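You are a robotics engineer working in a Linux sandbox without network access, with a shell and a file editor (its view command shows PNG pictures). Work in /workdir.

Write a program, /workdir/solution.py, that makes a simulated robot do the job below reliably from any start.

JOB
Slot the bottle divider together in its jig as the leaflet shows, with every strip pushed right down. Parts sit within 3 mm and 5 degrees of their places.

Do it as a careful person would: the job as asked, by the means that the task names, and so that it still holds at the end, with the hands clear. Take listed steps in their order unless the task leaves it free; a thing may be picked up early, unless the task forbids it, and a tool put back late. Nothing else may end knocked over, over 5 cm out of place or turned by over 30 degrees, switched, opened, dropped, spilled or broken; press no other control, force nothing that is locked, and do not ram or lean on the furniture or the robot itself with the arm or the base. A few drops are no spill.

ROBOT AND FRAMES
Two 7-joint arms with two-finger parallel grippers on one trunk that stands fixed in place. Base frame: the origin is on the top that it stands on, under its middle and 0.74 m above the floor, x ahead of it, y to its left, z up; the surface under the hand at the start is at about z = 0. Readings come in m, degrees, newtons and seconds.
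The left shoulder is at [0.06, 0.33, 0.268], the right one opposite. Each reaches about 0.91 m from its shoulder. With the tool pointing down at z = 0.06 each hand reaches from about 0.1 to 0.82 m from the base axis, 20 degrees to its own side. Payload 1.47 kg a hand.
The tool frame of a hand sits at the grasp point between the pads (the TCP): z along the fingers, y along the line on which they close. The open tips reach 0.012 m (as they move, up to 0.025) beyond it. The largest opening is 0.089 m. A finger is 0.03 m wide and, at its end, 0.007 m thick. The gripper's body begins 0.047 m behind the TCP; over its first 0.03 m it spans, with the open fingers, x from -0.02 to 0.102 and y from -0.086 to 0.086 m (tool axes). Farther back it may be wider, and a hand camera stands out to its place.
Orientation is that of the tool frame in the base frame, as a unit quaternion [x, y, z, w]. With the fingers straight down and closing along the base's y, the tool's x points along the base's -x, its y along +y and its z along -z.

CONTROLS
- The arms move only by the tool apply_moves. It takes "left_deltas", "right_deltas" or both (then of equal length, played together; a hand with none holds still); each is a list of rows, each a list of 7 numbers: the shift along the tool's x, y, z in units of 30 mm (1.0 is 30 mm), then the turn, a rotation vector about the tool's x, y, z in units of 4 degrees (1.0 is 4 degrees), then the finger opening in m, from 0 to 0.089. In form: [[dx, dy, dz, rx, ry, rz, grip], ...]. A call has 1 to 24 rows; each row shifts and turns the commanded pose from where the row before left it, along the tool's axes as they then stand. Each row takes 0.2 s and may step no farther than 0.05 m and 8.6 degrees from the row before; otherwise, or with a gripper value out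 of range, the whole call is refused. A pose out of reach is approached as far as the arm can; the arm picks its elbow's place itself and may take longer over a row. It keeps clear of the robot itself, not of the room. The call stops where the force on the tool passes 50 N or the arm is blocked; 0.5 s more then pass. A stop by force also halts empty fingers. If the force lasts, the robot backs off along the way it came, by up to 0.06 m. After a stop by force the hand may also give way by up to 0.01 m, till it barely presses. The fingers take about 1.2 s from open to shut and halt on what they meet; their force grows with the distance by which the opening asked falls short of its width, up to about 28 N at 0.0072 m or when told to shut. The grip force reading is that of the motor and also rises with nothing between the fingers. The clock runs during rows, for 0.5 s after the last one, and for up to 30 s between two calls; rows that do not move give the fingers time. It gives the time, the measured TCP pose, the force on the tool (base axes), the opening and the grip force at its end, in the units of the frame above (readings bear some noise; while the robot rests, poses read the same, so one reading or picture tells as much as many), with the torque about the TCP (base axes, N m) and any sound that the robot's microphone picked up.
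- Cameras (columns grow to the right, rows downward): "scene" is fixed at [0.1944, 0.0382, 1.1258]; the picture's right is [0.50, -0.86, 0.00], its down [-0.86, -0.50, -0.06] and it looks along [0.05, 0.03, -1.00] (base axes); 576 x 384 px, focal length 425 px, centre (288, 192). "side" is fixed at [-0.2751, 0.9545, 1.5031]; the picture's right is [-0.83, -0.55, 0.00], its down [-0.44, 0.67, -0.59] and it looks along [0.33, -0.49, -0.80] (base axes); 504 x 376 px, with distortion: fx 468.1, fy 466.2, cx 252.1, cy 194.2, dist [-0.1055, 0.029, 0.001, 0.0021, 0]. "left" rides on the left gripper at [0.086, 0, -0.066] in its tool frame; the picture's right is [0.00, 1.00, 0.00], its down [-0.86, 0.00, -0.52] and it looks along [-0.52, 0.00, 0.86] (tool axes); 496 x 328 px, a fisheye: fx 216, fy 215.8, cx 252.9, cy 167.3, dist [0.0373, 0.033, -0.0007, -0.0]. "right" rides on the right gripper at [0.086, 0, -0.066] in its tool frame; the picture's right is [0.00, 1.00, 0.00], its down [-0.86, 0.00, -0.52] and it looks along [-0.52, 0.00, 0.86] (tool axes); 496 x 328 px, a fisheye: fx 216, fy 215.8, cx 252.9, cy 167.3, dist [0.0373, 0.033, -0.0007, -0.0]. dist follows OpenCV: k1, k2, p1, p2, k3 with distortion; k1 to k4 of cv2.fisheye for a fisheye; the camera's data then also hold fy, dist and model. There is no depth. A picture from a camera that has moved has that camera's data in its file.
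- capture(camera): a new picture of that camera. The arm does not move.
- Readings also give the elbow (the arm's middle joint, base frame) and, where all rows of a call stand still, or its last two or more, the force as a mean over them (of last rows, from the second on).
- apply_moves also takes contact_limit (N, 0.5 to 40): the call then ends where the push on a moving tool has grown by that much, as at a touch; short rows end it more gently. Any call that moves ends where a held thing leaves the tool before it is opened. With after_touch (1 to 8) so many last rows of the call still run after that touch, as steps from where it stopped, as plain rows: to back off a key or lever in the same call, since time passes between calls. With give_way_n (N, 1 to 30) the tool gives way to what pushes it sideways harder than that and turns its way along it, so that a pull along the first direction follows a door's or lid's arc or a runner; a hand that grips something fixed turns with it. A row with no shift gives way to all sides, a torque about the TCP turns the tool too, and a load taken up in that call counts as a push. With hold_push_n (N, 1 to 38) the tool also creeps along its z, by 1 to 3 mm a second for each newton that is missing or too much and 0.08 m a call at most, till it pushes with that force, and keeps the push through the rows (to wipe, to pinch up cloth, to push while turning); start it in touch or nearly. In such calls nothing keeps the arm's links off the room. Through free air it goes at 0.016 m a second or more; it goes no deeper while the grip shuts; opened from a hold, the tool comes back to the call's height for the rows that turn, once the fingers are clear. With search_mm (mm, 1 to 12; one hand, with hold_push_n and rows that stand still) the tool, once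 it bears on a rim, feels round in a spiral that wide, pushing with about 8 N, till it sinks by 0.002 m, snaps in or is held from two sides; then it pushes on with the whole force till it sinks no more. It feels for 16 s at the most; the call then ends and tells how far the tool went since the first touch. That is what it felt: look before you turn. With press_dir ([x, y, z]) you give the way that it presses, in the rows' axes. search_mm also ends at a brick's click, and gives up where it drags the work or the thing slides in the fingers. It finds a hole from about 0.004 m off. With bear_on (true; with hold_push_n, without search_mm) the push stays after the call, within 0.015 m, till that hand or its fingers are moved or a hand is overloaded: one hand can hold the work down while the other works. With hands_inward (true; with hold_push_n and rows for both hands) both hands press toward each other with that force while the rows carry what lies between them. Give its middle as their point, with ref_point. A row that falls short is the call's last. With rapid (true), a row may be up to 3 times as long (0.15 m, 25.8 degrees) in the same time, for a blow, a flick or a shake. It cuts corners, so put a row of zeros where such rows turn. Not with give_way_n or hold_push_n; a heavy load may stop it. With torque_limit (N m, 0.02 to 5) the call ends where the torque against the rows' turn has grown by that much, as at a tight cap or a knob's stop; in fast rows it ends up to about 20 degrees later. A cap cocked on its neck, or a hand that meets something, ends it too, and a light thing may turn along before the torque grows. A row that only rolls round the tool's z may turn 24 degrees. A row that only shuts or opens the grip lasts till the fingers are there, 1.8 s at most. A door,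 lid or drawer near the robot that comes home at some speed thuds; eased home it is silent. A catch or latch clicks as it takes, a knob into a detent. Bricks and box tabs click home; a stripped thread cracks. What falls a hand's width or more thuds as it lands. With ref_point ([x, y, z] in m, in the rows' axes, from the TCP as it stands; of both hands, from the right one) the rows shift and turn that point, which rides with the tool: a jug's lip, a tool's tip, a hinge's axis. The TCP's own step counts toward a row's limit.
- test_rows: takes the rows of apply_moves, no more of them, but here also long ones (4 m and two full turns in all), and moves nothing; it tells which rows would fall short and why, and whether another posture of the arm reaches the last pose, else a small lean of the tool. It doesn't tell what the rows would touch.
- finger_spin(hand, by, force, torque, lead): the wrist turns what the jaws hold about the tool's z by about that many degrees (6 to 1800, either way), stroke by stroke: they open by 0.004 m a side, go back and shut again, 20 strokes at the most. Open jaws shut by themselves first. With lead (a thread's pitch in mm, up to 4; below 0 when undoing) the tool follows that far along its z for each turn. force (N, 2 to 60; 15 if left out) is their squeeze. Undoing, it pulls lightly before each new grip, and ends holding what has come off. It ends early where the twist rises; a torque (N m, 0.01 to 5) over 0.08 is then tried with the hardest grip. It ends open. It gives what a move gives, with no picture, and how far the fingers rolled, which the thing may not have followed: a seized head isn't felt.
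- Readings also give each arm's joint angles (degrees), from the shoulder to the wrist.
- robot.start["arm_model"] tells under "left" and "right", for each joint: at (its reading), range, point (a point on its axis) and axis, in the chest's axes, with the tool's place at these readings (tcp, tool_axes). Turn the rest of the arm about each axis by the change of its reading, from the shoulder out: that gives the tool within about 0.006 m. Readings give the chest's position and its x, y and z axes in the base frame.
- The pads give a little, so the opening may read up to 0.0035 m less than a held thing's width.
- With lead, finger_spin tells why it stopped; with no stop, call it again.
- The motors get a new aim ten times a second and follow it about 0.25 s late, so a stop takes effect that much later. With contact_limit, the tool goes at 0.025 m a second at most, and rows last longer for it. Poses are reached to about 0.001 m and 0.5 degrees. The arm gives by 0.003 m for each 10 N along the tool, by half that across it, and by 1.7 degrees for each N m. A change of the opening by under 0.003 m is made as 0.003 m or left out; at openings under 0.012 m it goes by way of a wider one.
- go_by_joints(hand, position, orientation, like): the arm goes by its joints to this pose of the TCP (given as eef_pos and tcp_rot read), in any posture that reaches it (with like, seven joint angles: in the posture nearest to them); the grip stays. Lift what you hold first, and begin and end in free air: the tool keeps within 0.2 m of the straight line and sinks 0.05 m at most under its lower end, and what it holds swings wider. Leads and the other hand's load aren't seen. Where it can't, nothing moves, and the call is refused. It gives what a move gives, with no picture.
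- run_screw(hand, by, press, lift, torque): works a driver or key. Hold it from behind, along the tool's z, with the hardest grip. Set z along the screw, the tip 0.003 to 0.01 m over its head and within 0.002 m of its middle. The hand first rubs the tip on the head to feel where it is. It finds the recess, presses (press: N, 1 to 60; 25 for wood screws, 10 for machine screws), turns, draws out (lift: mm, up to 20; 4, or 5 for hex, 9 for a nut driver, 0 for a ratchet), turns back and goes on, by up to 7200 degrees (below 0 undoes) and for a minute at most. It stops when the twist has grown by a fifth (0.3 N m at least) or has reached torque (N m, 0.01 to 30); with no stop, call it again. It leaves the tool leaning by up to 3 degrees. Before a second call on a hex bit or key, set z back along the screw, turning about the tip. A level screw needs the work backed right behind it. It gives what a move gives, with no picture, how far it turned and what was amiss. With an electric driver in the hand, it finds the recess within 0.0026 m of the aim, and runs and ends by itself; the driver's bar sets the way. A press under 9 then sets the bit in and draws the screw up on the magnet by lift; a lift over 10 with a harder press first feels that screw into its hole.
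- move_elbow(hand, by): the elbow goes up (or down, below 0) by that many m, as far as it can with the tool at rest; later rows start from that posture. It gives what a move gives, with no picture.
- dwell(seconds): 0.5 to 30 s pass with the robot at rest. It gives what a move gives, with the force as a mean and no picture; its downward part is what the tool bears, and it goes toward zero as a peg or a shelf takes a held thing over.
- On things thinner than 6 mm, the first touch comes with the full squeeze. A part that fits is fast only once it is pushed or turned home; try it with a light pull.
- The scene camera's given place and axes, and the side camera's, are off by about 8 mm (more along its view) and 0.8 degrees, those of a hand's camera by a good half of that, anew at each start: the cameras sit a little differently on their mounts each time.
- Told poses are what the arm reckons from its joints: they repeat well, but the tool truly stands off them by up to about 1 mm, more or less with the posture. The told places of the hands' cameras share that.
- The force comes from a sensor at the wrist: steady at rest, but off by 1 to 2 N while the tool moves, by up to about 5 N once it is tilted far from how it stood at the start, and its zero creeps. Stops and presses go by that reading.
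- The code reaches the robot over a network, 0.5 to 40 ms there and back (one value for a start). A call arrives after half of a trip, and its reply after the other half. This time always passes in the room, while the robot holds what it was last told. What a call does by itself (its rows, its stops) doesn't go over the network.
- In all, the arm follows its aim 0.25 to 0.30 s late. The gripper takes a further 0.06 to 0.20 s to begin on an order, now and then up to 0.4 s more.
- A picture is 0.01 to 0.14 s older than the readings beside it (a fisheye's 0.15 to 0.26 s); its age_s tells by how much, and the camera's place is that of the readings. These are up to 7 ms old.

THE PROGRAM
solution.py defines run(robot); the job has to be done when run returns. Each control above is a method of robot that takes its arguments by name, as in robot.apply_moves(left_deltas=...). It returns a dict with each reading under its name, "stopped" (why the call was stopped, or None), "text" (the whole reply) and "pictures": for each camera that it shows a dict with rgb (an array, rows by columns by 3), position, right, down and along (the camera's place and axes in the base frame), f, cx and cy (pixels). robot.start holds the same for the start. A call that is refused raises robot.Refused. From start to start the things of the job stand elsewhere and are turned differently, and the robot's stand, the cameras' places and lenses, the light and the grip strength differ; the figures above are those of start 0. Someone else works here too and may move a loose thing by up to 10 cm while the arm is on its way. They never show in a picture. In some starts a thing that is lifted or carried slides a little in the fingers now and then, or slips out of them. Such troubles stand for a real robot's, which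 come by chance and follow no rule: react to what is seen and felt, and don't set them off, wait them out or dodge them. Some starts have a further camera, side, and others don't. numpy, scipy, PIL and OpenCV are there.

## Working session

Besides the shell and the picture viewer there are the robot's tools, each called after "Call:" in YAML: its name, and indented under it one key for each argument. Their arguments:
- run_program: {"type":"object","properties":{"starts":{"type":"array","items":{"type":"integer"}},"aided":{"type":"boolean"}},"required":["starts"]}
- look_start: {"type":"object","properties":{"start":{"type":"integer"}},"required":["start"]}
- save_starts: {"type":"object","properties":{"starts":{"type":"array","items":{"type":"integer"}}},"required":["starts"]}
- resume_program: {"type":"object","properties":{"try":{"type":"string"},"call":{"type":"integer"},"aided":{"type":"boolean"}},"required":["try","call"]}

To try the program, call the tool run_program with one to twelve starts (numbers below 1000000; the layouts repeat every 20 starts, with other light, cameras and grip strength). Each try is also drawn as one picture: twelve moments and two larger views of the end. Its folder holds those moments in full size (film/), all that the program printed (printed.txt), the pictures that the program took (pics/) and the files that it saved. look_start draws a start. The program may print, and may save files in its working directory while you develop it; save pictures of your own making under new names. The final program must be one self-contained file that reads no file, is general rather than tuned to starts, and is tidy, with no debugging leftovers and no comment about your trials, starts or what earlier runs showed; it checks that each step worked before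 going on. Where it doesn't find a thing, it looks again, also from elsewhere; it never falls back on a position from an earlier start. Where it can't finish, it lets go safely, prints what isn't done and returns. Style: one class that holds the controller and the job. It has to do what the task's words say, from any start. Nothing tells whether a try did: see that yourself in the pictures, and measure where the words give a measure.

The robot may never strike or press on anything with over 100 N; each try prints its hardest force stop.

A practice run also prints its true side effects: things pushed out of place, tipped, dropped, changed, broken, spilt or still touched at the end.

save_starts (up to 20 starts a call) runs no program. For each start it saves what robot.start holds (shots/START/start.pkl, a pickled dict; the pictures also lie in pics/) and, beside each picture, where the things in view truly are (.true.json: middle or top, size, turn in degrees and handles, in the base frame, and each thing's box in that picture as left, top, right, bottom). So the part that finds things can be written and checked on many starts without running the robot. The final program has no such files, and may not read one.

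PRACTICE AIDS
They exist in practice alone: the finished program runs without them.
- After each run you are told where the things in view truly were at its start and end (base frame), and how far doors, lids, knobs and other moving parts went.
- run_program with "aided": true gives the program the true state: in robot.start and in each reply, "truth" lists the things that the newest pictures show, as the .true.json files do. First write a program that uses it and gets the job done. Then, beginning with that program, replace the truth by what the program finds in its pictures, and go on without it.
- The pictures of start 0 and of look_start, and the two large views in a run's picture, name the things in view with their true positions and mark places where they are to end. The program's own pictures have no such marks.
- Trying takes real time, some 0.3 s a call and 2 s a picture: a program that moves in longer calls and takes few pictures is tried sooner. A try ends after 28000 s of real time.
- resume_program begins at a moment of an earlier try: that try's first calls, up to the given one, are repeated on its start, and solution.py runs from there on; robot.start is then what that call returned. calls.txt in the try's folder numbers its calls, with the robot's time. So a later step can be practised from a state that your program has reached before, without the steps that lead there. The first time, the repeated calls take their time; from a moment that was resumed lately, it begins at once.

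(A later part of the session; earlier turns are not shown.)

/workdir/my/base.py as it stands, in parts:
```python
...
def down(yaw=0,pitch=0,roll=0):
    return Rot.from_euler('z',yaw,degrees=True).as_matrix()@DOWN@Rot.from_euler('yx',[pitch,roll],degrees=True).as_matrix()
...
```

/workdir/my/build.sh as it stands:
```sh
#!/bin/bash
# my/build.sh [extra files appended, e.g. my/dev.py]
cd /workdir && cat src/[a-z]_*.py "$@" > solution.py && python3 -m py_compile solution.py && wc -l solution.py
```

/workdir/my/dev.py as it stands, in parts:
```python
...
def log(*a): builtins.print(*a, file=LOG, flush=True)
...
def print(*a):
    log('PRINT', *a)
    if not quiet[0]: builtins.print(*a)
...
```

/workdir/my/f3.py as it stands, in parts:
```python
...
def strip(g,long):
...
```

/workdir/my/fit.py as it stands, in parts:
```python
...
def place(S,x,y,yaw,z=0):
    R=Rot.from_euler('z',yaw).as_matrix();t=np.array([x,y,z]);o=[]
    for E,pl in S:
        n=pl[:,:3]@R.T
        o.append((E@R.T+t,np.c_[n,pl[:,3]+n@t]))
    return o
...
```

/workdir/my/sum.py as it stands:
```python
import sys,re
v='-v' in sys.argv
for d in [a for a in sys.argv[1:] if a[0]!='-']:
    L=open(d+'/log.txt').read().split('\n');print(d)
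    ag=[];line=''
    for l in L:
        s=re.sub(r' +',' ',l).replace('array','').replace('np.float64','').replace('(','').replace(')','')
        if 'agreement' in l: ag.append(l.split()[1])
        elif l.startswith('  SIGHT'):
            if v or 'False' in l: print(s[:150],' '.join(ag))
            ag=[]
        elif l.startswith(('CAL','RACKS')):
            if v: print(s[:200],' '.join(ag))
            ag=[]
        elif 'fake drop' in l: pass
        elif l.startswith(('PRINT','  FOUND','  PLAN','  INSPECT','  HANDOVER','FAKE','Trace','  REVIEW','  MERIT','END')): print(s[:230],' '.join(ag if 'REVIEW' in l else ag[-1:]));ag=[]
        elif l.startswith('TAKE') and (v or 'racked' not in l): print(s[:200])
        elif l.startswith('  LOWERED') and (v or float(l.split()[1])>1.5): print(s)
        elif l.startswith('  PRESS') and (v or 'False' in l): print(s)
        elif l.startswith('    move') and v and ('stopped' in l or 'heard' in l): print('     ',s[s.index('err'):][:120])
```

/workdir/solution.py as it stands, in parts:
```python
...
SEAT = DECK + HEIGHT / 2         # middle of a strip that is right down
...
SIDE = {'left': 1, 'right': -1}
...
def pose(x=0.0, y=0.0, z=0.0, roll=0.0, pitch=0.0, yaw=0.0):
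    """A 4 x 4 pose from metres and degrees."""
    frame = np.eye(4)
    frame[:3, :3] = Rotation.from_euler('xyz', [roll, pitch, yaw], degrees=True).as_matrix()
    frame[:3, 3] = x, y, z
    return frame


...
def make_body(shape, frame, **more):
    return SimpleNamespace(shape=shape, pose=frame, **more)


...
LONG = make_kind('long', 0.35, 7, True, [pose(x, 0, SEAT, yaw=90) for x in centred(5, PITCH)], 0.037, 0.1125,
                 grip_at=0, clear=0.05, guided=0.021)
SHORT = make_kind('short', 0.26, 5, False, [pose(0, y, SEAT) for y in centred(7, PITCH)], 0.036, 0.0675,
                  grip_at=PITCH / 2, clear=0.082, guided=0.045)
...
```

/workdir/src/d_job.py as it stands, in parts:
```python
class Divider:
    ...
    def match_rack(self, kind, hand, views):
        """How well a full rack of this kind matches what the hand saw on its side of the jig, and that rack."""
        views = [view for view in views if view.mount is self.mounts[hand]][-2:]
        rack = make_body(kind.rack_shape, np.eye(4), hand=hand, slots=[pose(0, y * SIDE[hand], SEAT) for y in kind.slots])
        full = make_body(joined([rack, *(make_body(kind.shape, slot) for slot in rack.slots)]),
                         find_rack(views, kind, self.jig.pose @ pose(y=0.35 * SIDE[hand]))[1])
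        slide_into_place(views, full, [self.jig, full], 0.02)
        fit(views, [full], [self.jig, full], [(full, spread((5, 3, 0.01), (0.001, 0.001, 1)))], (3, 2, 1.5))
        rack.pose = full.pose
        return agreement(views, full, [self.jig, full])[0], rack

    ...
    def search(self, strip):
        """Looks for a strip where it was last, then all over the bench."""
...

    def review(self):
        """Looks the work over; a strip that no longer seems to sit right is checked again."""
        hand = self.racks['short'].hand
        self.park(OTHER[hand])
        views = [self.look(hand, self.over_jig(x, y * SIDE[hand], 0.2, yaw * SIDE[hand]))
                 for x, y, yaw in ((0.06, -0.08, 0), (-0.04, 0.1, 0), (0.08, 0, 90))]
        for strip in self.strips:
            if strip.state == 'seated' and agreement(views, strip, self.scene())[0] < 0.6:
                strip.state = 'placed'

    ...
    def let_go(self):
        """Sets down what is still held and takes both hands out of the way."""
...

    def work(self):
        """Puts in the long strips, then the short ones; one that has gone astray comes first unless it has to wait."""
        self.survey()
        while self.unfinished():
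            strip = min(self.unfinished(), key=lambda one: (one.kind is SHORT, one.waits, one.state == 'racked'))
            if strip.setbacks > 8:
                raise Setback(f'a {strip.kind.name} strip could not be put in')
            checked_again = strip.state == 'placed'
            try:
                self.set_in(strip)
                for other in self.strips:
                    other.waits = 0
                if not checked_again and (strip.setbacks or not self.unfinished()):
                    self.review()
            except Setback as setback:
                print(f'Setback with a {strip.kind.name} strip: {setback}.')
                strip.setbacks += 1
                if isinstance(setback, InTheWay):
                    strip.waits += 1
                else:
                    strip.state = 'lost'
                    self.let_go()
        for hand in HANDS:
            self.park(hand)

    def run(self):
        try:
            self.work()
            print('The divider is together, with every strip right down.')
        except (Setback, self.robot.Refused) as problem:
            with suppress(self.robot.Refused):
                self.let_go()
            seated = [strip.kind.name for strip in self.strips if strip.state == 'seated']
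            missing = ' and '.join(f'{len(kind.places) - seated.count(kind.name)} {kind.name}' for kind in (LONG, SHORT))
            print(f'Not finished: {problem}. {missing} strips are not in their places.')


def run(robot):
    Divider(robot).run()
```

```bash
cd /workdir && for r in 47 40; do awk '/shot 18 /{f=1} f{print} /shot 19 /{exit}' runs/019_start$r/log.txt | grep -v agreement | sed 's/  */ /g; s/array//g; s/np.float64//g' | cut -c1-190 | tail -32; echo; done | grep -v "^ grip" | head -56
```

```text
 shot 18 left
 MERIT 238 6 [346.49 11.07 35.68 102.38 -4.81 44.43]
 FOUND [346.49 11.07 35.68 102.38 -4.81 44.43] truth (([347., 11., 35.]), 44.0, 103) 41
TAKE left long 0 loose [346.49 11.07 35.68 102.38 -4.81 44.43] truth (([347., 11., 35.]), 44.0, 103)
 PLAN (([347.28, 9.25, 44.13, 12.38, -4.81, 44.43]), 'in strip', ([ 0. , 8.69, 0. , -90. , -0. , -180. ]), (0.081), (0.07), (2.71)) 0.2
 move l [352.32 -2.33 175. 12.38 -4.81 44.43] err [-0.22 0.23 0.2 -0.23 0.13 0.11] F [0.1, -0.2, -0.2] T [0.04, 0.02, -0.01] J [45, 8, 5, 114, -4, 71, -82] op 0.0807 t 120.8 
 move l [352.32 -2.33 97.66 12.38 -4.81 44.43] err [ 0.48 0.03 0.14 0.15 -0.19 -0.05] F [0.2, -0.2, 0.0] T [0.04, 0.02, -0.01] J [50, 14, 1, 120, -5, 58, -82] op 0.0807 t 122.5 
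 move l [346.82 10.3 39.27 12.38 -4.81 44.43] err [ 0.38 -0.5 -0.77 0.15 -0.19 -0.05] F [0.0, -0.3, -0.2] T [0.06, 0.0, -0.01] J [49, 19, 1, 125, -6, 49, -81] op 0.0807 t 126.3 6 
 move l [349.11 5.04 63.6 12.38 -4.81 44.43] err [ 0.19 -0.24 -0.1 0.15 -0.19 -0.05] F [-0.1, 0.0, -0.2] T [0.06, -0.01, 0.04] J [49, 17, 2, 123, -6, 53, -81] op 0.0699 t 129.6 20 
 move l [349.11 5.04 149.66 12.38 -4.81 44.43] err [ 0.09 0.56 -1.16 0.15 -0.19 -0.05] F [0.0, -0.3, -0.6] T [0.06, -0.01, -0.01] J [48, 8, 2, 119, -5, 66, -82] op 0.0699 t 130.8 
 HOLD [ 0.49 0. 4.59 -89.74 -0.16 179.95]
 HANDOVER left [ 0.49 0. 4.59 -89.74 -0.16 179.95]
 move l [300.22 -77.08 253.23 12.38 -4.81 44.43] err [-0.02 0.48 -1.83 0. -0.13 -0.04] F [0.3, 0.0, -0.3] T [0.01, 0.05, 0.01] J [53, 11, 8, 98, -3, 84, -73] op 0.0699 t 132.1 
 move l [300.22 -77.08 253.23 -45.26 -0.15 0.09] err [-0.02 -0.02 -0.83 0.03 -0.06 0.29] F [0.6, -0.8, -0.4] T [0.05, 0.07, -0.06] J [74, -19, -18, 146, 54, 23, -170] op 0.0699 t 134.7 
 move r [ 366.4 -195.75 364.78 44.97 -0.25 -0.16] err [ 0.8 0.45 -0.78 0.2 -0.07 0.04] F [-0.2, 0.3, -0.3] T [0.0, 0.01, -0.01] J [68, -63, -48, 138, -5, 66, -148] op 0.04 t 136.6 
 move r [ 366.83 -135.68 304.64 44.97 -0.25 -0.16] err [ 0.57 -0.62 0.16 -0.06 -0.28 -0.05] F [-0.3, 0.0, -0.3] T [0.02, 0.01, -0.02] J [73, -58, -51, 148, -5, 50, -148] op 0.04 t 138.0 
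 move r [ 366.83 -135.68 304.64 44.97 -0.25 -0.16] err [ 0.47 -0.62 -0.04 -0.06 -0.28 -0.05] F [-0.3, 0.0, -0.3] T [0.02, 0.0, -0.02] J [73, -58, -51, 148, -5, 50, -148] op 0.04 t 139.1 
 move r [367.11 -96.8 265.73 44.97 -0.25 -0.16] err [ 0.49 -0.8 -0.43 0.05 -0.07 0.04] F [-0.2, 0.0, -0.3] T [0.02, 0.01, 0.0] J [79, -53, -55, 152, -4, 39, -149] op 0.04 t 142.5 6 
 move l [299.92 -6.05 323.63 -45.26 -0.15 0.09] err [ 0.18 0.25 -0.93 0.03 -0.19 -0.02] F [0.8, -0.5, -0.1] T [0.03, 0.08, -0.08] J [60, -37, -15, 148, 35, 38, -157] op 0.0888 t 147.1 
 move l [279.7 279.66 260. -0. 0. 0.01] err [ 0.5 0.54 -0.1 -0. -0. 0.24] F [0.6, -0.3, 0.0] T [0.05, 0.07, -0.01] J [32, -54, -13, 152, -11, 82, -155] op 0.0196 t 149.3 
 move r [367.83 -80.33 213.11 -0. 0.12 0.01] err [ 0.67 -0.87 -0.51 0.34 -0.12 -0.22] F [-0.3, 0.1, 0.1] T [-0.01, -0.05, 0.0] J [82, -17, -40, 133, -13, 61, -131] op 0.0033 t 151.1 
 move l [259.72 119.66 260. -35. 0. 0.01] err [ 0.68 0.24 -0.9 -0.2 0.07 0.22] F [0.6, -0.5, -0.2] T [0.04, 0.07, -0.05] J [46, -59, -17, 164, 17, 55, -154] op 0.0196 t 153.0 
 shot 19 left

 shot 18 left
 MERIT 225 6 [377.34 170.38 27.53 113.75 -0.3 44.56]
 FOUND [377.34 170.38 27.53 113.75 -0.3 44.56] truth (([378., 170., 28.]), 44.0, 114) 42
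TAKE left long 0 loose [377.34 170.38 27.53 113.75 -0.3 44.56] truth (([378., 170., 28.]), 44.0, 114)
 PLAN (([377.55, 170.13, 32.63, 3.75, -0.3 , 44.56]), 'in strip', ([ -0. , 4.81, -1.75, -70. , 0. , 180. ]), (0.0768), (0.0658), (5.72)) 4.3
 move l [379.87 167.36 145. 3.75 -0.3 44.56] err [ 0.53 0.04 -0.2 -0.23 0.03 0.11] F [-0.4, 0.0, -0.1] T [-0.01, -0.05, -0.01] J [51, -13, -22, 143, -8, 53, -102] op 0.0764 t 124.9 
 move l [379.87 167.36 87.52 3.75 -0.3 44.56] err [-0.57 -0.06 0.18 -0.33 -0.01 0.01] F [0.1, 0.0, 0.0] T [-0.02, 0.03, -0.01] J [51, -5, -23, 147, -5, 41, -104] op 0.0764 t 126.5 
 move l [377.34 170.38 27.64 3.75 -0.3 44.56] err [ 1.66 -1.58 2.06 0.6 0.12 0.16] F [-0.8, -1.8, 5.1] T [-0.24, -0.1, -0.06] J [50, 5, -22, 150, 2, 28, -109] op 0.0772 t 130.2 6 
 move l [378.4 169.12 52.59 3.75 -0.3 44.56] err [-0.3 0.78 -0.59 0.22 -0.15 0. ] F [0.3, -0.5, -0.2] T [0.06, 0.06, -0.01] J [50, 1, -22, 149, -2, 33, -106] op 0.0668 t 133.5 20 
 move l [378.4 169.12 144.76 3.75 -0.3 44.56] err [-0.1 0.68 -0.76 0.41 -0.32 0.1 ] F [0.2, -0.5, -0.4] T [0.06, 0.04, -0.01] J [53, -14, -25, 144, -9, 52, -101] op 0.0668 t 134.6 
 HOLD [ 0.35 0. 5.62 -68.33 -0.06 179.85]
 HANDOVER left [ 0.35 0. 5.62 -68.33 -0.06 179.85]
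 move l [299.87 75.22 252.23 3.75 -0.3 44.56] err [-0.87 -0.32 0.07 0.22 -0.15 0. ] F [0.2, -0.5, 0.0] T [0.05, 0.04, -0.01] J [59, -22, -11, 133, -4, 72, -84] op 0.0668 t 136.1 
 move l [299.87 75.22 252.23 -66.67 -0.16 0.03] err [-1.17 0.68 -0.53 0.08 -0.35 0.02] F [-0.4, -0.4, -0.1] T [0.02, -0.01, 0.05] J [76, -73, -66, 173, -3, 21, -158] op 0.0668 t 139.0 
 move r [366.29 -43.95 365.08 44.92 -0.16 0.36] err [-0.29 -0.35 -0.98 0.36 0.25 0.03] F [0.0, 0.1, -0.2] T [0.02, 0.01, 0.02] J [82, -44, -43, 138, 6, 47, -143] op 0.04 t 141.2 
 move r [366.08 16.07 304.9 44.92 -0.16 0.36] err [-0.28 -0.67 -1. 0.11 0.14 -0.02] F [-0.1, -0.2, 0.0] T [0.03, 0.02, 0.02] J [93, -35, -50, 141, 11, 32, -147] op 0.04 t 142.5 
 move r [366.08 16.07 304.9 44.92 -0.16 0.36] err [-0.38 -0.67 -1.2 0.11 0.14 -0.02] F [-0.1, -0.1, -0.1] T [0.02, 0.01, 0.02] J [93, -35, -50, 141, 11, 32, -147] op 0.04 t 143.6 
 move r [365.95 54.91 265.95 44.92 -0.16 0.36] err [ 0.05 -0.21 -0.55 0.11 0.14 -0.02] F [0.1, -0.2, -0.1] T [0.02, 0.03, 0.05] J [106, -29, -59, 141, 18, 23, -152] op 0.04 t 146.9 6 
 move l [299.7 167.04 291.83 -66.67 -0.16 0.03] err [-1.7 0.36 -1.03 0.24 -0.1 -0.01] F [0.0, -0.1, 0.1] T [0.02, 0.01, 0.0] J [56, -85, -62, 167, -4, 50, -158] op 0.0889 t 151.5 
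 move l [279.28 430.04 260. 0. 0. 0.04] err [-2.08 0.06 -1. 0.23 -0.11 -0.08] F [0.1, 0.2, 0.4] T [-0.03, 0.02, 0.0] J [38, -70, -38, 148, -36, 96, -161] op 0.02 t 153.9 
 move r [367.37 70.1 212.39 0. -0. 0.04] err [-0.17 -1.4 -0.89 0.23 -0.34 -0.08] F [-0.1, 0.0, -0.1] T [0.01, -0.02, 0.02] J [101, 11, -52, 111, 10, 62, -135] op 0.0029 t 155.6 
 move l [259.39 270.03 260. -35. 0. 0.04] err [-1.69 -0.23 -1.3 0.17 -0.05 -0.19] F [0.0, -0.8, 0.1] T [0.09, 0.01, 0.0] J [41, -83, -44, 160, -13, 81, -153] op 0.02 t 157.5 
 shot 19 left
```

```bash
cd /workdir && python3 - <<'E'
p='src/d_job.py';s=open(p).read()
s=s.replace("""        rack = make_body(kind.rack_shape, np.eye(4), hand=hand, slots=[pose(0, y * SIDE[hand], SEAT) for y in kind.slots])
""","""        slots = [pose(0, y * SIDE[hand], SEAT) for y in kind.slots]
        rack = make_body(kind.rack_shape, np.eye(4), hand=hand, slots=slots)
""").replace("for slot in rack.slots)]),\n                         find_rack","for slot in slots)]),\n                         find_rack")
a=s.index("    def run(self):");b=s.index("def run(robot):")
s=s[:a]+'''    def run(self):
        try:
            self.work()
            print('The divider is together, with every strip right down.')
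        except Exception as problem:
            with suppress(self.robot.Refused):
                self.let_go()
            print(f'Not finished: {problem}.')
            for kind in (LONG, SHORT):
                seated = sum(strip.kind is kind and strip.state == 'seated' for strip in self.strips)
                print(f'{len(kind.places) - seated} of the {len(kind.places)} {kind.name} strips are not in place.')


'''+s[b:]
open(p,'w').write(s)
p='my/dev.py';s=open(p).read()
s=s.replace("    def review(self):","""    def work(self):
        try: super().work()
        except Exception:
            log(traceback.format_exc()); raise
    def review(self):""")
open(p,'w').write(s)
E
my/build.sh; awk 'length>120{print FILENAME": "FNR": "length}' solution.py; python3 - <<'E'
import ast,collections,re
src=open('/workdir/solution.py').read();t=ast.parse(src)
names=[]
for n in ast.walk(t):
    if isinstance(n,(ast.FunctionDef,ast.ClassDef)): names.append(n.name)
for n in t.body:
    if isinstance(n,ast.Assign):
        for x in ast.walk(n.targets[0]):
            if isinstance(x,ast.Name): names.append(x.id)
    if isinstance(n,(ast.Import,ast.ImportFrom)): names+=[a.asname or a.name for a in n.names]
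print([n for n in names if len(re.findall(r'\b'+n+r'\b',src))<2])
E
my/build.sh my/dev.py
```

```text
1324 solution.py
['__init__']
1440 solution.py
```

Call:
run_program:
  starts: [100,101,102,103,104,105,106,107,108,109]

```text
start 100: the program ran to its end; ended at 649 s after 365 calls; force stops 0; side effects: none; picture: runs/020_start100/film.png
truly, at the start (base frame, m): long divider strip middle [0.325, 0.459, 0.047], turned 0.0 degrees; long divider strip middle [0.325, 0.422, 0.047], turned 0.0 degrees; long divider strip middle [0.325, 0.385, 0.047], turned 0.0 degrees; long divider strip middle [0.325, 0.348, 0.047], turned 0.0 degrees; long divider strip middle [0.325, 0.311, 0.047], turned 0.0 degrees; short divider strip middle [0.285, -0.167, 0.047], turned 0.0 degrees; short divider strip middle [0.285, -0.203, 0.047], turned 0.0 degrees; short divider strip middle [0.285, -0.239, 0.047], turned 0.0 degrees; short divider strip middle [0.285, -0.275, 0.047], turned 0.0 degrees; short divider strip middle [0.285, -0.311, 0.047], turned 0.0 degrees; short divider strip middle [0.285, -0.347, 0.047], turned 0.0 degrees; short divider strip middle [0.285, -0.383, 0.047], turned 0.0 degrees; leaflet middle [0.571, 0.028, 0.133], turned -93.0 degrees
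truly, at the end (base frame, m): long divider strip middle [0.19, 0.07, 0.047], turned 90.0 degrees; long divider strip middle [0.235, 0.07, 0.047], turned 90.0 degrees; long divider strip middle [0.28, 0.07, 0.047], turned 90.0 degrees; long divider strip middle [0.325, 0.07, 0.047], turned 90.0 degrees; long divider strip middle [0.37, 0.07, 0.047], turned 90.0 degrees; short divider strip middle [0.28, 0.204, 0.047], turned 0.0 degrees; short divider strip middle [0.28, 0.159, 0.047], turned 0.0 degrees; short divider strip middle [0.28, 0.114, 0.047], turned 0.0 degrees; short divider strip middle [0.28, 0.069, 0.047], turned 0.0 degrees; short divider strip middle [0.28, 0.024, 0.047], turned 0.0 degrees; short divider strip middle [0.28, -0.02, 0.047], turned 0.0 degrees; short divider strip middle [0.28, -0.066, 0.047], turned 0.0 degrees
Setback with a long strip: stopped in row 3 (left hand): the held thing left the tool.
Setback with a long strip: stopped in row 3 (left hand): the held thing left the tool.
The divider is together, with every strip right down.

start 101: the program ran to its end; ended at 536 s after 300 calls; force stops 0; side effects: none; picture: runs/020_start101/film.png
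truly, at the start (base frame, m): long divider strip middle [0.375, 0.359, 0.047], turned 0.0 degrees; long divider strip middle [0.375, 0.322, 0.047], turned 0.0 degrees; long divider strip middle [0.375, 0.285, 0.047], turned 0.0 degrees; long divider strip middle [0.375, 0.248, 0.047], turned 0.0 degrees; long divider strip middle [0.375, 0.211, 0.047], turned 0.0 degrees; short divider strip middle [0.335, -0.267, 0.047], turned 0.0 degrees; short divider strip middle [0.335, -0.303, 0.047], turned 0.0 degrees; short divider strip middle [0.335, -0.339, 0.047], turned 0.0 degrees; short divider strip middle [0.335, -0.375, 0.047], turned 0.0 degrees; short divider strip middle [0.335, -0.411, 0.047], turned 0.0 degrees; short divider strip middle [0.335, -0.447, 0.047], turned 0.0 degrees; short divider strip middle [0.335, -0.483, 0.047], turned 0.0 degrees; leaflet middle [0.599, -0.106, 0.133], turned -88.0 degrees
truly, at the end (base frame, m): long divider strip middle [0.24, -0.029, 0.047], turned 90.0 degrees; long divider strip middle [0.285, -0.029, 0.047], turned 90.0 degrees; long divider strip middle [0.33, -0.029, 0.047], turned 90.0 degrees; long divider strip middle [0.375, -0.029, 0.047], turned 90.0 degrees; long divider strip middle [0.42, -0.029, 0.047], turned 90.0 degrees; short divider strip middle [0.33, 0.106, 0.047], turned 0.0 degrees; short divider strip middle [0.33, 0.061, 0.047], turned 0.0 degrees; short divider strip middle [0.33, 0.016, 0.047], turned 0.0 degrees; short divider strip middle [0.33, -0.029, 0.047], turned 0.0 degrees; short divider strip middle [0.33, -0.074, 0.047], turned 0.0 degrees; short divider strip middle [0.33, -0.119, 0.047], turned 0.0 degrees; short divider strip middle [0.33, -0.164, 0.047], turned 0.0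 degrees; leaflet middle [0.599, -0.106, 0.133], turned -88.0 degrees
The divider is together, with every strip right down.

start 102: the program ran to its end; ended at 542 s after 298 calls; force stops 0; side effects: none; picture: runs/020_start102/film.png
truly, at the start (base frame, m): long divider strip middle [0.375, 0.309, 0.047], turned 0.0 degrees; long divider strip middle [0.375, 0.272, 0.047], turned 0.0 degrees; long divider strip middle [0.375, 0.235, 0.047], turned 0.0 degrees; long divider strip middle [0.375, 0.198, 0.047], turned 0.0 degrees; long divider strip middle [0.375, 0.161, 0.047], turned 0.0 degrees; short divider strip middle [0.335, -0.317, 0.047], turned 0.0 degrees; short divider strip middle [0.335, -0.353, 0.047], turned 0.0 degrees; short divider strip middle [0.335, -0.389, 0.047], turned 0.0 degrees; short divider strip middle [0.335, -0.425, 0.047], turned 0.0 degrees; short divider strip middle [0.335, -0.461, 0.047], turned 0.0 degrees; short divider strip middle [0.335, -0.497, 0.047], turned 0.0 degrees; short divider strip middle [0.335, -0.533, 0.047], turned 0.0 degrees; leaflet middle [0.614, -0.188, 0.133], turned -93.0 degrees
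truly, at the end (base frame, m): long divider strip middle [0.24, -0.08, 0.047], turned 90.0 degrees; long divider strip middle [0.285, -0.08, 0.047], turned 90.0 degrees; long divider strip middle [0.33, -0.08, 0.047], turned 90.0 degrees; long divider strip middle [0.375, -0.08, 0.047], turned 90.0 degrees; long divider strip middle [0.42, -0.08, 0.047], turned 90.0 degrees; short divider strip middle [0.33, 0.055, 0.047], turned 0.0 degrees; short divider strip middle [0.33, 0.01, 0.047], turned 0.0 degrees; short divider strip middle [0.33, -0.035, 0.047], turned 0.0 degrees; short divider strip middle [0.33, -0.08, 0.047], turned 0.0 degrees; short divider strip middle [0.33, -0.125, 0.047], turned 0.0 degrees; short divider strip middle [0.33, -0.17, 0.047], turned 0.0 degrees; short divider strip middle [0.331, -0.215, 0.047], turned 0.0 degrees; leaflet middle [0.614, -0.188, 0.133], turned -93.0 degrees
The divider is together, with every strip right down.

start 103: the program ran to its end; ended at 538 s after 300 calls; force stops 0; side effects: none; picture: runs/020_start103/film.png
truly, at the start (base frame, m): long divider strip middle [0.325, 0.359, 0.047], turned 0.0 degrees; long divider strip middle [0.325, 0.322, 0.047], turned 0.0 degrees; long divider strip middle [0.325, 0.285, 0.047], turned 0.0 degrees; long divider strip middle [0.325, 0.248, 0.047], turned 0.0 degrees; long divider strip middle [0.325, 0.211, 0.047], turned 0.0 degrees; short divider strip middle [0.285, -0.267, 0.047], turned 0.0 degrees; short divider strip middle [0.285, -0.303, 0.047], turned 0.0 degrees; short divider strip middle [0.285, -0.339, 0.047], turned 0.0 degrees; short divider strip middle [0.285, -0.375, 0.047], turned 0.0 degrees; short divider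 strip middle [0.285, -0.411, 0.047], turned 0.0 degrees; short divider strip middle [0.285, -0.447, 0.047], turned 0.0 degrees; short divider strip middle [0.285, -0.483, 0.047], turned 0.0 degrees; leaflet middle [0.586, -0.046, 0.133], turned -95.0 degrees
truly, at the end (base frame, m): long divider strip middle [0.19, -0.03, 0.047], turned 90.0 degrees; long divider strip middle [0.235, -0.03, 0.047], turned 90.0 degrees; long divider strip middle [0.28, -0.03, 0.047], turned 90.0 degrees; long divider strip middle [0.325, -0.03, 0.047], turned 90.0 degrees; long divider strip middle [0.37, -0.03, 0.047], turned 90.0 degrees; short divider strip middle [0.28, 0.104, 0.047], turned 0.0 degrees; short divider strip middle [0.28, 0.059, 0.047], turned 0.0 degrees; short divider strip middle [0.28, 0.014, 0.047], turned 0.0 degrees; short divider strip middle [0.28, -0.031, 0.047], turned 0.0 degrees; short divider strip middle [0.28, -0.075, 0.047], turned 0.0 degrees; short divider strip middle [0.28, -0.121, 0.047], turned 0.0 degrees; short divider strip middle [0.281, -0.166, 0.047], turned 0.0 degrees
The divider is together, with every strip right down.

start 104: the program ran to its end; ended at 654 s after 355 calls; force stops 0; side effects: none; picture: runs/020_start104/film.png
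truly, at the start (base frame, m): long divider strip middle [0.375, 0.359, 0.047], turned 0.0 degrees; long divider strip middle [0.375, 0.322, 0.047], turned 0.0 degrees; long divider strip middle [0.375, 0.285, 0.047], turned 0.0 degrees; long divider strip middle [0.375, 0.248, 0.047], turned 0.0 degrees; long divider strip middle [0.375, 0.211, 0.047], turned 0.0 degrees; short divider strip middle [0.335, -0.267, 0.047], turned 0.0 degrees; short divider strip middle [0.335, -0.303, 0.047], turned 0.0 degrees; short divider strip middle [0.335, -0.339, 0.047], turned 0.0 degrees; short divider strip middle [0.335, -0.375, 0.047], turned 0.0 degrees; short divider strip middle [0.335, -0.411, 0.047], turned 0.0 degrees; short divider strip middle [0.335, -0.447, 0.047], turned 0.0 degrees; short divider strip middle [0.335, -0.483, 0.047], turned 0.0 degrees; leaflet middle [0.626, -0.039, 0.133], turned -100.0 degrees
truly, at the end (base frame, m): long divider strip middle [0.24, -0.03, 0.047], turned 90.0 degrees; long divider strip middle [0.285, -0.03, 0.047], turned 90.0 degrees; long divider strip middle [0.33, -0.029, 0.047], turned 90.0 degrees; long divider strip middle [0.375, -0.029, 0.047], turned 90.0 degrees; long divider strip middle [0.42, -0.029, 0.047], turned 90.0 degrees; short divider strip middle [0.33, 0.105, 0.047], turned 0.0 degrees; short divider strip middle [0.33, 0.061, 0.047], turned 0.0 degrees; short divider strip middle [0.33, 0.016, 0.047], turned 0.0 degrees; short divider strip middle [0.33, -0.029, 0.047], turned 0.0 degrees; short divider strip middle [0.331, -0.075, 0.047], turned 0.0 degrees; short divider strip middle [0.331, -0.119, 0.047], turned 0.0 degrees; short divider strip middle [0.331, -0.164, 0.047], turned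 0.0 degrees
Setback with a long strip: stopped in row 4 (left hand): the held thing left the tool.
The divider is together, with every strip right down.

start 105: the program ran to its end; ended at 538 s after 299 calls; force stops 0; side effects: none; picture: runs/020_start105/film.png
truly, at the start (base frame, m): long divider strip middle [0.375, 0.359, 0.047], turned 0.0 degrees; long divider strip middle [0.375, 0.322, 0.047], turned 0.0 degrees; long divider strip middle [0.381, 0.285, 0.047], turned 0.0 degrees; long divider strip middle [0.375, 0.248, 0.047], turned 0.0 degrees; long divider strip middle [0.375, 0.211, 0.047], turned 0.0 degrees; short divider strip middle [0.335, -0.267, 0.047], turned 0.0 degrees; short divider strip middle [0.335, -0.303, 0.047], turned 0.0 degrees; short divider strip middle [0.335, -0.339, 0.047], turned 0.0 degrees; short divider strip middle [0.335, -0.375, 0.047], turned 0.0 degrees; short divider strip middle [0.335, -0.411, 0.047], turned 0.0 degrees; short divider strip middle [0.335, -0.447, 0.047], turned 0.0 degrees; short divider strip middle [0.335, -0.483, 0.047], turned 0.0 degrees; leaflet middle [0.592, -0.167, 0.133], turned -89.0 degrees
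truly, at the end (base frame, m): long divider strip middle [0.24, -0.03, 0.047], turned 90.0 degrees; long divider strip middle [0.285, -0.03, 0.047], turned 90.0 degrees; long divider strip middle [0.33, -0.029, 0.047], turned 90.0 degrees; long divider strip middle [0.375, -0.029, 0.047], turned 90.0 degrees; long divider strip middle [0.42, -0.029, 0.047], turned 90.0 degrees; short divider strip middle [0.33, 0.105, 0.047], turned 0.0 degrees; short divider strip middle [0.33, 0.061, 0.047], turned 0.0 degrees; short divider strip middle [0.33, 0.016, 0.047], turned 0.0 degrees; short divider strip middle [0.33, -0.029, 0.047], turned 0.0 degrees; short divider strip middle [0.33, -0.075, 0.047], turned 0.0 degrees; short divider strip middle [0.33, -0.12, 0.047], turned 0.0 degrees; short divider strip middle [0.331, -0.165, 0.047], turned 0.0 degrees; leaflet middle [0.592, -0.167, 0.133], turned -89.0 degrees
The divider is together, with every strip right down.

start 106: the program ran to its end; ended at 541 s after 299 calls; force stops 0; side effects: none; picture: runs/020_start106/film.png
truly, at the start (base frame, m): long divider strip middle [0.325, 0.409, 0.047], turned 0.0 degrees; long divider strip middle [0.325, 0.372, 0.047], turned 0.0 degrees; long divider strip middle [0.325, 0.335, 0.047], turned 0.0 degrees; long divider strip middle [0.325, 0.298, 0.047], turned 0.0 degrees; long divider strip middle [0.325, 0.261, 0.047], turned 0.0 degrees; short divider strip middle [0.285, -0.217, 0.047], turned 0.0 degrees; short divider strip middle [0.285, -0.253, 0.047], turned 0.0 degrees; short divider strip middle [0.285, -0.289, 0.047], turned 0.0 degrees; short divider strip middle [0.285, -0.325, 0.047], turned 0.0 degrees; short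 divider strip middle [0.285, -0.361, 0.047], turned 0.0 degrees; short divider strip middle [0.285, -0.397, 0.047], turned 0.0 degrees; short divider strip middle [0.285, -0.433, 0.047], turned 0.0 degrees; leaflet middle [0.589, -0.103, 0.133], turned -88.0 degrees
truly, at the end (base frame, m): long divider strip middle [0.19, 0.021, 0.047], turned 90.0 degrees; long divider strip middle [0.235, 0.021, 0.047], turned 90.0 degrees; long divider strip middle [0.28, 0.021, 0.047], turned 90.0 degrees; long divider strip middle [0.325, 0.021, 0.047], turned 90.0 degrees; long divider strip middle [0.37, 0.021, 0.047], turned 90.0 degrees; short divider strip middle [0.28, 0.155, 0.047], turned 0.0 degrees; short divider strip middle [0.28, 0.11, 0.047], turned 0.0 degrees; short divider strip middle [0.28, 0.065, 0.047], turned 0.0 degrees; short divider strip middle [0.28, 0.02, 0.047], turned 0.0 degrees; short divider strip middle [0.28, -0.025, 0.047], turned 0.0 degrees; short divider strip middle [0.28, -0.07, 0.047], turned 0.0 degrees; short divider strip middle [0.28, -0.115, 0.047], turned 0.0 degrees; leaflet middle [0.589, -0.103, 0.133], turned -88.0 degrees
The divider is together, with every strip right down.

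start 107: the program ran to its end; ended at 533 s after 293 calls; force stops 0; side effects: none; picture: runs/020_start107/film.png
truly, at the start (base frame, m): long divider strip middle [0.325, 0.309, 0.047], turned 0.0 degrees; long divider strip middle [0.325, 0.272, 0.047], turned 0.0 degrees; long divider strip middle [0.325, 0.235, 0.047], turned 0.0 degrees; long divider strip middle [0.325, 0.198, 0.047], turned 0.0 degrees; long divider strip middle [0.325, 0.161, 0.047], turned 0.0 degrees; short divider strip middle [0.285, -0.317, 0.047], turned 0.0 degrees; short divider strip middle [0.285, -0.353, 0.047], turned 0.0 degrees; short divider strip middle [0.285, -0.389, 0.047], turned 0.0 degrees; short divider strip middle [0.285, -0.425, 0.047], turned 0.0 degrees; short divider strip middle [0.285, -0.461, 0.047], turned 0.0 degrees; short divider strip middle [0.285, -0.497, 0.047], turned 0.0 degrees; short divider strip middle [0.285, -0.533, 0.047], turned 0.0 degrees; leaflet middle [0.542, -0.122, 0.133], turned -90.0 degrees
truly, at the end (base frame, m): long divider strip middle [0.19, -0.08, 0.047], turned 90.0 degrees; long divider strip middle [0.235, -0.08, 0.047], turned 90.0 degrees; long divider strip middle [0.28, -0.08, 0.047], turned 90.0 degrees; long divider strip middle [0.325, -0.08, 0.047], turned 90.0 degrees; long divider strip middle [0.37, -0.08, 0.047], turned 90.0 degrees; short divider strip middle [0.28, 0.055, 0.047], turned 0.0 degrees; short divider strip middle [0.28, 0.011, 0.047], turned 0.0 degrees; short divider strip middle [0.28, -0.035, 0.047], turned 0.0 degrees; short divider strip middle [0.28, -0.079, 0.047], turned 0.0 degrees; short divider strip middle [0.28, -0.125, 0.047], turned 0.0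 degrees; short divider strip middle [0.28, -0.169, 0.047], turned 0.0 degrees; short divider strip middle [0.281, -0.215, 0.047], turned 0.0 degrees; leaflet middle [0.542, -0.122, 0.133], turned -90.0 degrees
The divider is together, with every strip right down.

start 108: the program ran to its end; ended at 700 s after 396 calls; force stops 0; side effects: none; picture: runs/020_start108/film.png
truly, at the start (base frame, m): long divider strip middle [0.375, 0.359, 0.047], turned 0.0 degrees; long divider strip middle [0.375, 0.322, 0.047], turned 0.0 degrees; long divider strip middle [0.375, 0.285, 0.047], turned 0.0 degrees; long divider strip middle [0.375, 0.248, 0.047], turned 0.0 degrees; long divider strip middle [0.375, 0.211, 0.047], turned 0.0 degrees; short divider strip middle [0.335, -0.267, 0.047], turned 0.0 degrees; short divider strip middle [0.335, -0.303, 0.047], turned 0.0 degrees; short divider strip middle [0.335, -0.339, 0.047], turned 0.0 degrees; short divider strip middle [0.335, -0.375, 0.047], turned 0.0 degrees; short divider strip middle [0.335, -0.411, 0.047], turned 0.0 degrees; short divider strip middle [0.335, -0.447, 0.047], turned 0.0 degrees; short divider strip middle [0.335, -0.483, 0.047], turned 0.0 degrees; leaflet middle [0.636, -0.165, 0.133], turned -92.0 degrees
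truly, at the end (base frame, m): long divider strip middle [0.24, -0.03, 0.047], turned 90.0 degrees; long divider strip middle [0.285, -0.03, 0.047], turned 90.0 degrees; long divider strip middle [0.33, -0.03, 0.047], turned 90.0 degrees; long divider strip middle [0.375, -0.03, 0.047], turned 90.0 degrees; long divider strip middle [0.42, -0.03, 0.047], turned 90.0 degrees; short divider strip middle [0.33, 0.105, 0.047], turned 0.0 degrees; short divider strip middle [0.33, 0.06, 0.047], turned 0.0 degrees; short divider strip middle [0.33, 0.015, 0.047], turned 0.0 degrees; short divider strip middle [0.33, -0.03, 0.047], turned 0.0 degrees; short divider strip middle [0.33, -0.075, 0.047], turned 0.0 degrees; short divider strip middle [0.331, -0.12, 0.047], turned 0.0 degrees; short divider strip middle [0.33, -0.166, 0.047], turned 0.0 degrees; leaflet middle [0.636, -0.165, 0.133], turned -92.0 degrees
Setback with a short strip: stopped in row 3 (right hand): the held thing left the tool.
Setback with a short strip: stopped in row 3 (right hand): the held thing left the tool.
Setback with a short strip: stopped in row 3 (right hand): the held thing left the tool.
The divider is together, with every strip right down.

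start 109: the program ran to its end; ended at 542 s after 297 calls; force stops 0; side effects: none; picture: runs/020_start109/film.png
truly, at the start (base frame, m): long divider strip middle [0.375, 0.359, 0.047], turned 0.0 degrees; long divider strip middle [0.375, 0.322, 0.047], turned 0.0 degrees; long divider strip middle [0.375, 0.285, 0.047], turned 0.0 degrees; long divider strip middle [0.375, 0.248, 0.047], turned 0.0 degrees; long divider strip middle [0.375, 0.211, 0.047], turned 0.0 degrees; short divider strip middle [0.335, -0.267, 0.047], turned 0.0 degrees; short divider strip middle [0.335, -0.303, 0.047], turned 0.0 degrees; short divider strip middle [0.335, -0.339, 0.047], turned 0.0 degrees; short divider strip middle [0.335, -0.375, 0.047], turned 0.0 degrees; short divider strip middle [0.335, -0.411, 0.047], turned 0.0 degrees; short divider strip middle [0.335, -0.447, 0.047], turned 0.0 degrees; short divider strip middle [0.335, -0.483, 0.047], turned 0.0 degrees; leaflet middle [0.61, -0.122, 0.133], turned -84.0 degrees
truly, at the end (base frame, m): long divider strip middle [0.24, -0.029, 0.047], turned 90.0 degrees; long divider strip middle [0.285, -0.029, 0.047], turned 90.0 degrees; long divider strip middle [0.33, -0.029, 0.047], turned 90.0 degrees; long divider strip middle [0.375, -0.029, 0.047], turned 90.0 degrees; long divider strip middle [0.42, -0.029, 0.047], turned 90.0 degrees; short divider strip middle [0.33, 0.106, 0.047], turned 0.0 degrees; short divider strip middle [0.33, 0.061, 0.047], turned 0.0 degrees; short divider strip middle [0.33, 0.016, 0.047], turned 0.0 degrees; short divider strip middle [0.331, -0.029, 0.047], turned 0.0 degrees; short divider strip middle [0.331, -0.074, 0.047], turned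 0.0 degrees; short divider strip middle [0.33, -0.119, 0.047], turned 0.0 degrees; short divider strip middle [0.331, -0.165, 0.047], turned 0.0 degrees; leaflet middle [0.61, -0.122, 0.133], turned -84.0 degrees
The divider is together, with every strip right down.
```

View /workdir/runs/020_start108/film.png

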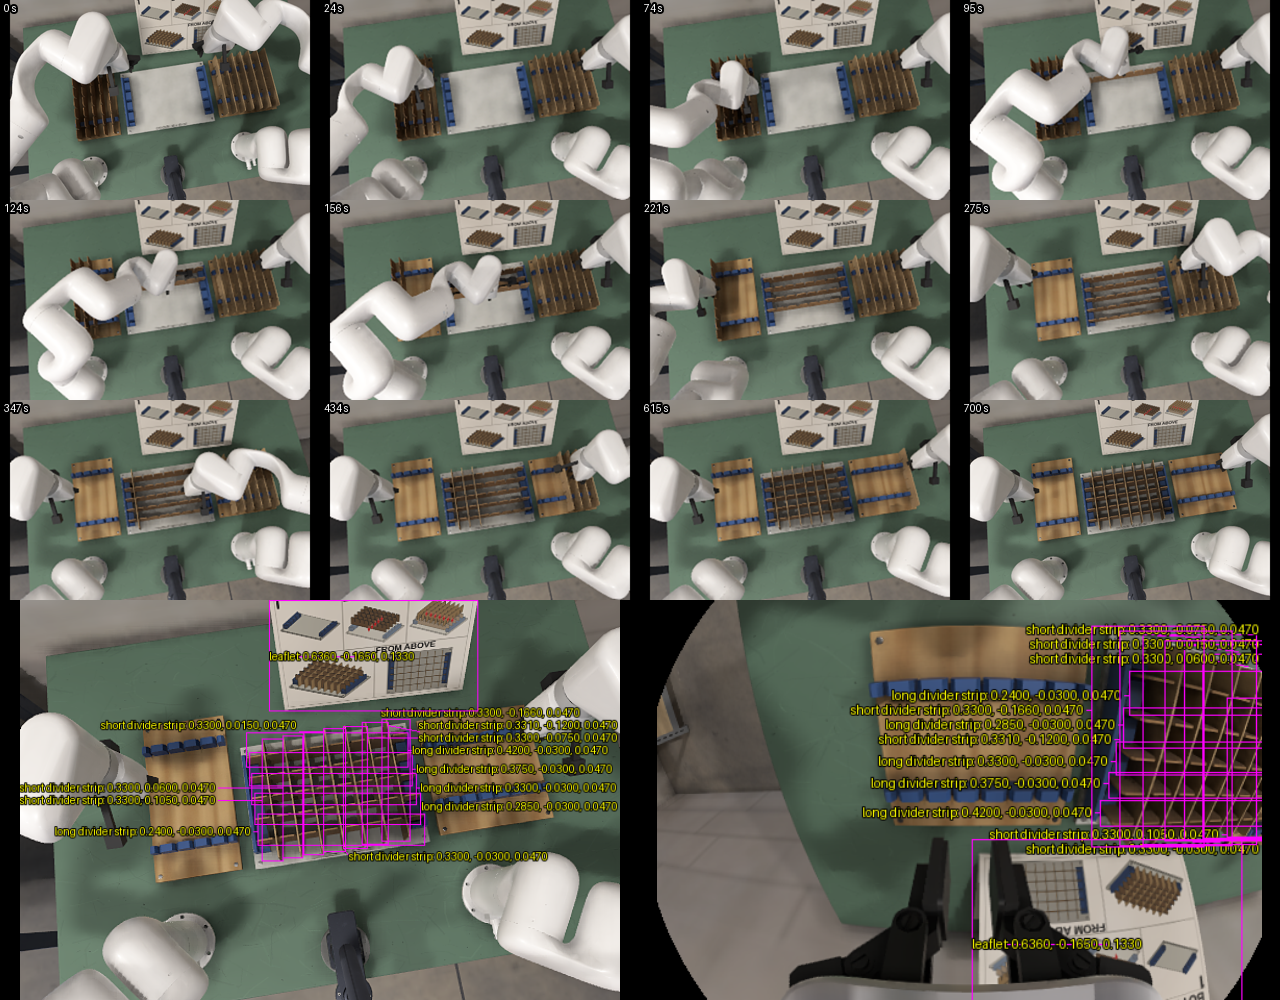

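```bash
cd /workdir && python3 my/sum.py runs/020_* | grep -v -E "MERIT|REVIEW|together" | cut -c1-150; python3 - <<'E'
import glob,re,numpy as np
F=[];J={'l':[],'r':[]};R=[]
for f in glob.glob('/workdir/runs/020_*/log.txt'):
    for l in open(f):
        if l.startswith('    move'):
            F.append(np.linalg.norm([float(x) for x in re.search(r'F \[(.*?)\]',l).group(1).split(',')]))
            J[l.split()[1]].append([int(x) for x in re.search(r'J \[(.*?)\]',l).group(1).split(',')])
print('max F',np.sort(F)[-5:].round(1))
for h in J: print(h,np.min(J[h],0),np.max(J[h],0))
E
```

```text
runs/020_start100
PRINT Setback with a long strip: stopped in row 3 left hand: the held thing left the tool. 
 FOUND [324.36 347.24 47.84 -0.45 0.05 0.24] truth [] 26 0.78
PRINT Setback with a long strip: stopped in row 3 left hand: the held thing left the tool. 
 FOUND [324.04 347.02 47.32 -0.22 -0.11 0.11] truth [] 30 0.79
 LOWERED 12.9
runs/020_start101
runs/020_start102
 LOWERED 14.0
 LOWERED 13.9
 LOWERED 17.1
 LOWERED 2.8
runs/020_start103
 LOWERED 13.8
 LOWERED 13.4
 LOWERED 13.3
 LOWERED 13.7
runs/020_start104
PRINT Setback with a long strip: stopped in row 4 left hand: the held thing left the tool. 
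 FOUND [ 375.78 181.79 53.24 -34.4 5.81 -174.59] truth [] 76 0.78
 PLAN left [381.97, 172.31, 75.61, 34.4 , -5.81, 5.41], 'in strip', [ 7.5 , 4. , 23.59, 180. , 0. , 180. ], 0.02, 0.003, 0.99 0.3 
TAKE left long 0 loose [375.78 181.79 53.24 34.4 -5.81 5.41] truth []
 INSPECT [ 8.28 0. 25.02 180. 0.08 180. ] -> [ 8.47 0. 23.79 180. 0.17 180. ] pose [349.63 -29.83 192.61 -0.23 -0.17 0.23] truth [] 0.92
 LOWERED 3.8
runs/020_start105
 LOWERED 8.8
runs/020_start106
 LOWERED 13.7
 LOWERED 13.8
 LOWERED 13.7
 LOWERED 13.9
runs/020_start107
runs/020_start108
 LOWERED 7.0
PRINT Setback with a short strip: stopped in row 3 right hand: the held thing left the tool. 
 FOUND [ 336.44 -266.55 47.76 -0.03 -0.13 0.13] truth [] 20 0.83
PRINT Setback with a short strip: stopped in row 3 right hand: the held thing left the tool. 
 FOUND [ 339.09 -410.57 46.71 -0.01 -0.08 0.14] truth [] 21 0.88
PRINT Setback with a short strip: stopped in row 3 right hand: the held thing left the tool. 
 FOUND [ 343.23 -482.59 47.4 -0.08 0.23 -179.82] truth [] 13 0.82
runs/020_start109
 LOWERED 7.2
max F [3.5 3.7 4.1 4.3 4.5]
l [  -5  -72  -69   94  -50   32 -176] [ 82  24  63 169  17  99   0]
r [  14  -93 -113   65  -82   33 -173] [176  34   5 170  27 117   2]
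```

```bash
cd /workdir && python3 - <<'E'
import glob,re,numpy as np
for f in sorted(glob.glob('/workdir/runs/020_*/log.txt')):
    seg=[];out=[]
    for l in open(f):
        if l.startswith('    move r'):
            J=[int(x) for x in re.search(r'J \[(.*?)\]',l).group(1).split(',')]; seg.append(J[0])
        if l.startswith('    unwind right'): out.append('U')
        if l.startswith(('TAKE r','  SIGHT short s','  REVIEW')) and seg:
            out.append(f'{max(seg)}>{seg[-1]}{l.split()[0][:1]}');seg=[]
    print(f[-16:-8],' '.join(out))
E
grep -E "move l.*, -17[3-9]\]" runs/020_*/log.txt | sed 's/  */ /g' | cut -c1-190 | head -5; grep -E "move r.*, -17[0-9]\]" runs/020_*/log.txt | sed 's/  */ /g' | cut -c1-190 | head -3
```

```text
start100 U U U 73>63R 58>44T 93>93S U 89>36T 87>87S 58>58T 176>173S U 172>28T 80>77S 44>44T 132>113S U 113>20T 78>64S 28>28T 105>78S 86>76R
start101 U 76>25T 71>71S 44>44T 126>126S U 145>26T 80>76S 41>41T 157>100S U 100>22T 78>62S 31>31T 98>70S 37>37T 102>71S 95>79R
start102 U 77>27T 79>78S 44>44T 163>120S U 117>23T 79>66S 33>33T 109>79S 40>40T 116>82S 43>43T 106>79S 44>44T 96>71S 142>94R
start103 U 80>20T 66>66S 37>37T 105>102S U 106>21T 79>69S 32>32T 115>88S 40>40T 127>97S U 99>14T 74>52S 19>19T 75>52S 73>54R
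start104 U U 77>63R 52>40T 102>102S U 104>29T 80>80S 47>47T 164>125S U 121>24T 78>66S 34>34T 107>81S 41>41T 118>84S 44>44T 108>82S 163>100R
start105 U 81>25T 71>71S 43>43T 125>125S U 137>26T 81>76S 41>41T 157>100S U 100>22T 78>62S 31>31T 100>69S 36>36T 101>70S 96>78R
start106 U 82>24T 67>67S 44>44T 111>111S U 116>26T 80>77S 42>42T 131>110S U 110>19T 78>63S 27>27T 104>78S 35>35T 112>84S 108>93R
start107 U 72>22T 78>74S 37>37T 125>106S U 107>16T 78>62S 25>25T 100>75S 32>32T 106>79S 36>36T 100>74S 36>36T 90>68S 129>86R
start108 U 80>25T U U 65>35T 92>92S 79>63R 43>43T 118>118S U 118>27T 80>75S 41>41T 158>101S U 99>22T U U 57>37T 140>85S 96>78R 38>38T 116>81S 42>42T U U 62>36T 99>68S 92>74R
start109 U 82>26T 72>72S 44>44T 126>126S U 142>26T 81>77S 42>42T 156>102S U 100>22T 78>62S 31>31T 101>70S 37>37T 102>71S 96>79R
runs/020_start100/log.txt: move l [324.79 458.27 145. 0.06 0. 0.09] err [ 0.11 0.23 -0.1 0.18 0.23 -0.03] F [0.2, 0.1, 0.0] T [-0.02, 0.02, -0.03] J [26, -44, -51, 156, -37, 61, -176] op 0.0
runs/020_start100/log.txt: move l [324.79 458.27 124.89 0.06 0. 0.09] err [-1.19 -0.47 0.41 0.18 0.23 -0.14] F [0.2, 0.3, -0.2] T [-0.04, 0.04, -0.03] J [29, -44, -56, 157, -42, 59, -173] op
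runs/020_start101/log.txt: move l [374.85 359.83 145. 0.04 -0.02 0.07] err [-0.25 -0.33 -0.2 -0.31 0.25 -0.28] F [0.3, 0.2, -0.1] T [-0.04, 0.04, -0.01] J [17, -25, -22, 154, -12, 50, -175] 
runs/020_start101/log.txt: move l [374.85 359.83 125. 0.04 -0.02 0.07] err [0.05 0.27 0.4 0.04 0.02 0.07] F [0.3, 0.1, -0.2] T [-0.01, 0.05, -0.01] J [17, -23, -23, 156, -12, 46, -176] op 0.
runs/020_start101/log.txt: move l [374.87 359.87 70. 0.04 -0.02 0.07] err [-0.47 0.33 0.4 0.04 0.02 0.07] F [0.2, 0.2, 0.1] T [-0.03, 0.04, -0.02] J [23, -14, -31, 159, -13, 33, -176] op 0.0
runs/020_start108/log.txt: move r [ 295.54 -550.04 230. 0. -0. 0.11] err [-0.04 -0.16 -0.8 0.23 0. 0. ] F [0.5, -0.1, 0.2] T [0.01, 0.07, 0.0] J [41, -74, -56, 138, -53, 99, -172] op 0.0199 
runs/020_start108/log.txt: move r [ 295.71 -542.3 230. 0. 0. 0.23] err [-0.21 -0.1 -0.7 -0.34 0.23 0.46] F [0.0, 0.3, -0.2] T [-0.05, 0.0, -0.01] J [39, -71, -55, 139, -51, 96, -173] op 0.01
runs/020_start108/log.txt: move r [ 295.92 -550.04 230. 0. 0. 0.23] err [-0.22 -0.06 -0.7 -0.23 0.23 -0.11] F [0.0, 0.4, -0.2] T [-0.07, 0.0, 0.0] J [41, -73, -56, 138, -53, 98, -173] op 0.0
```

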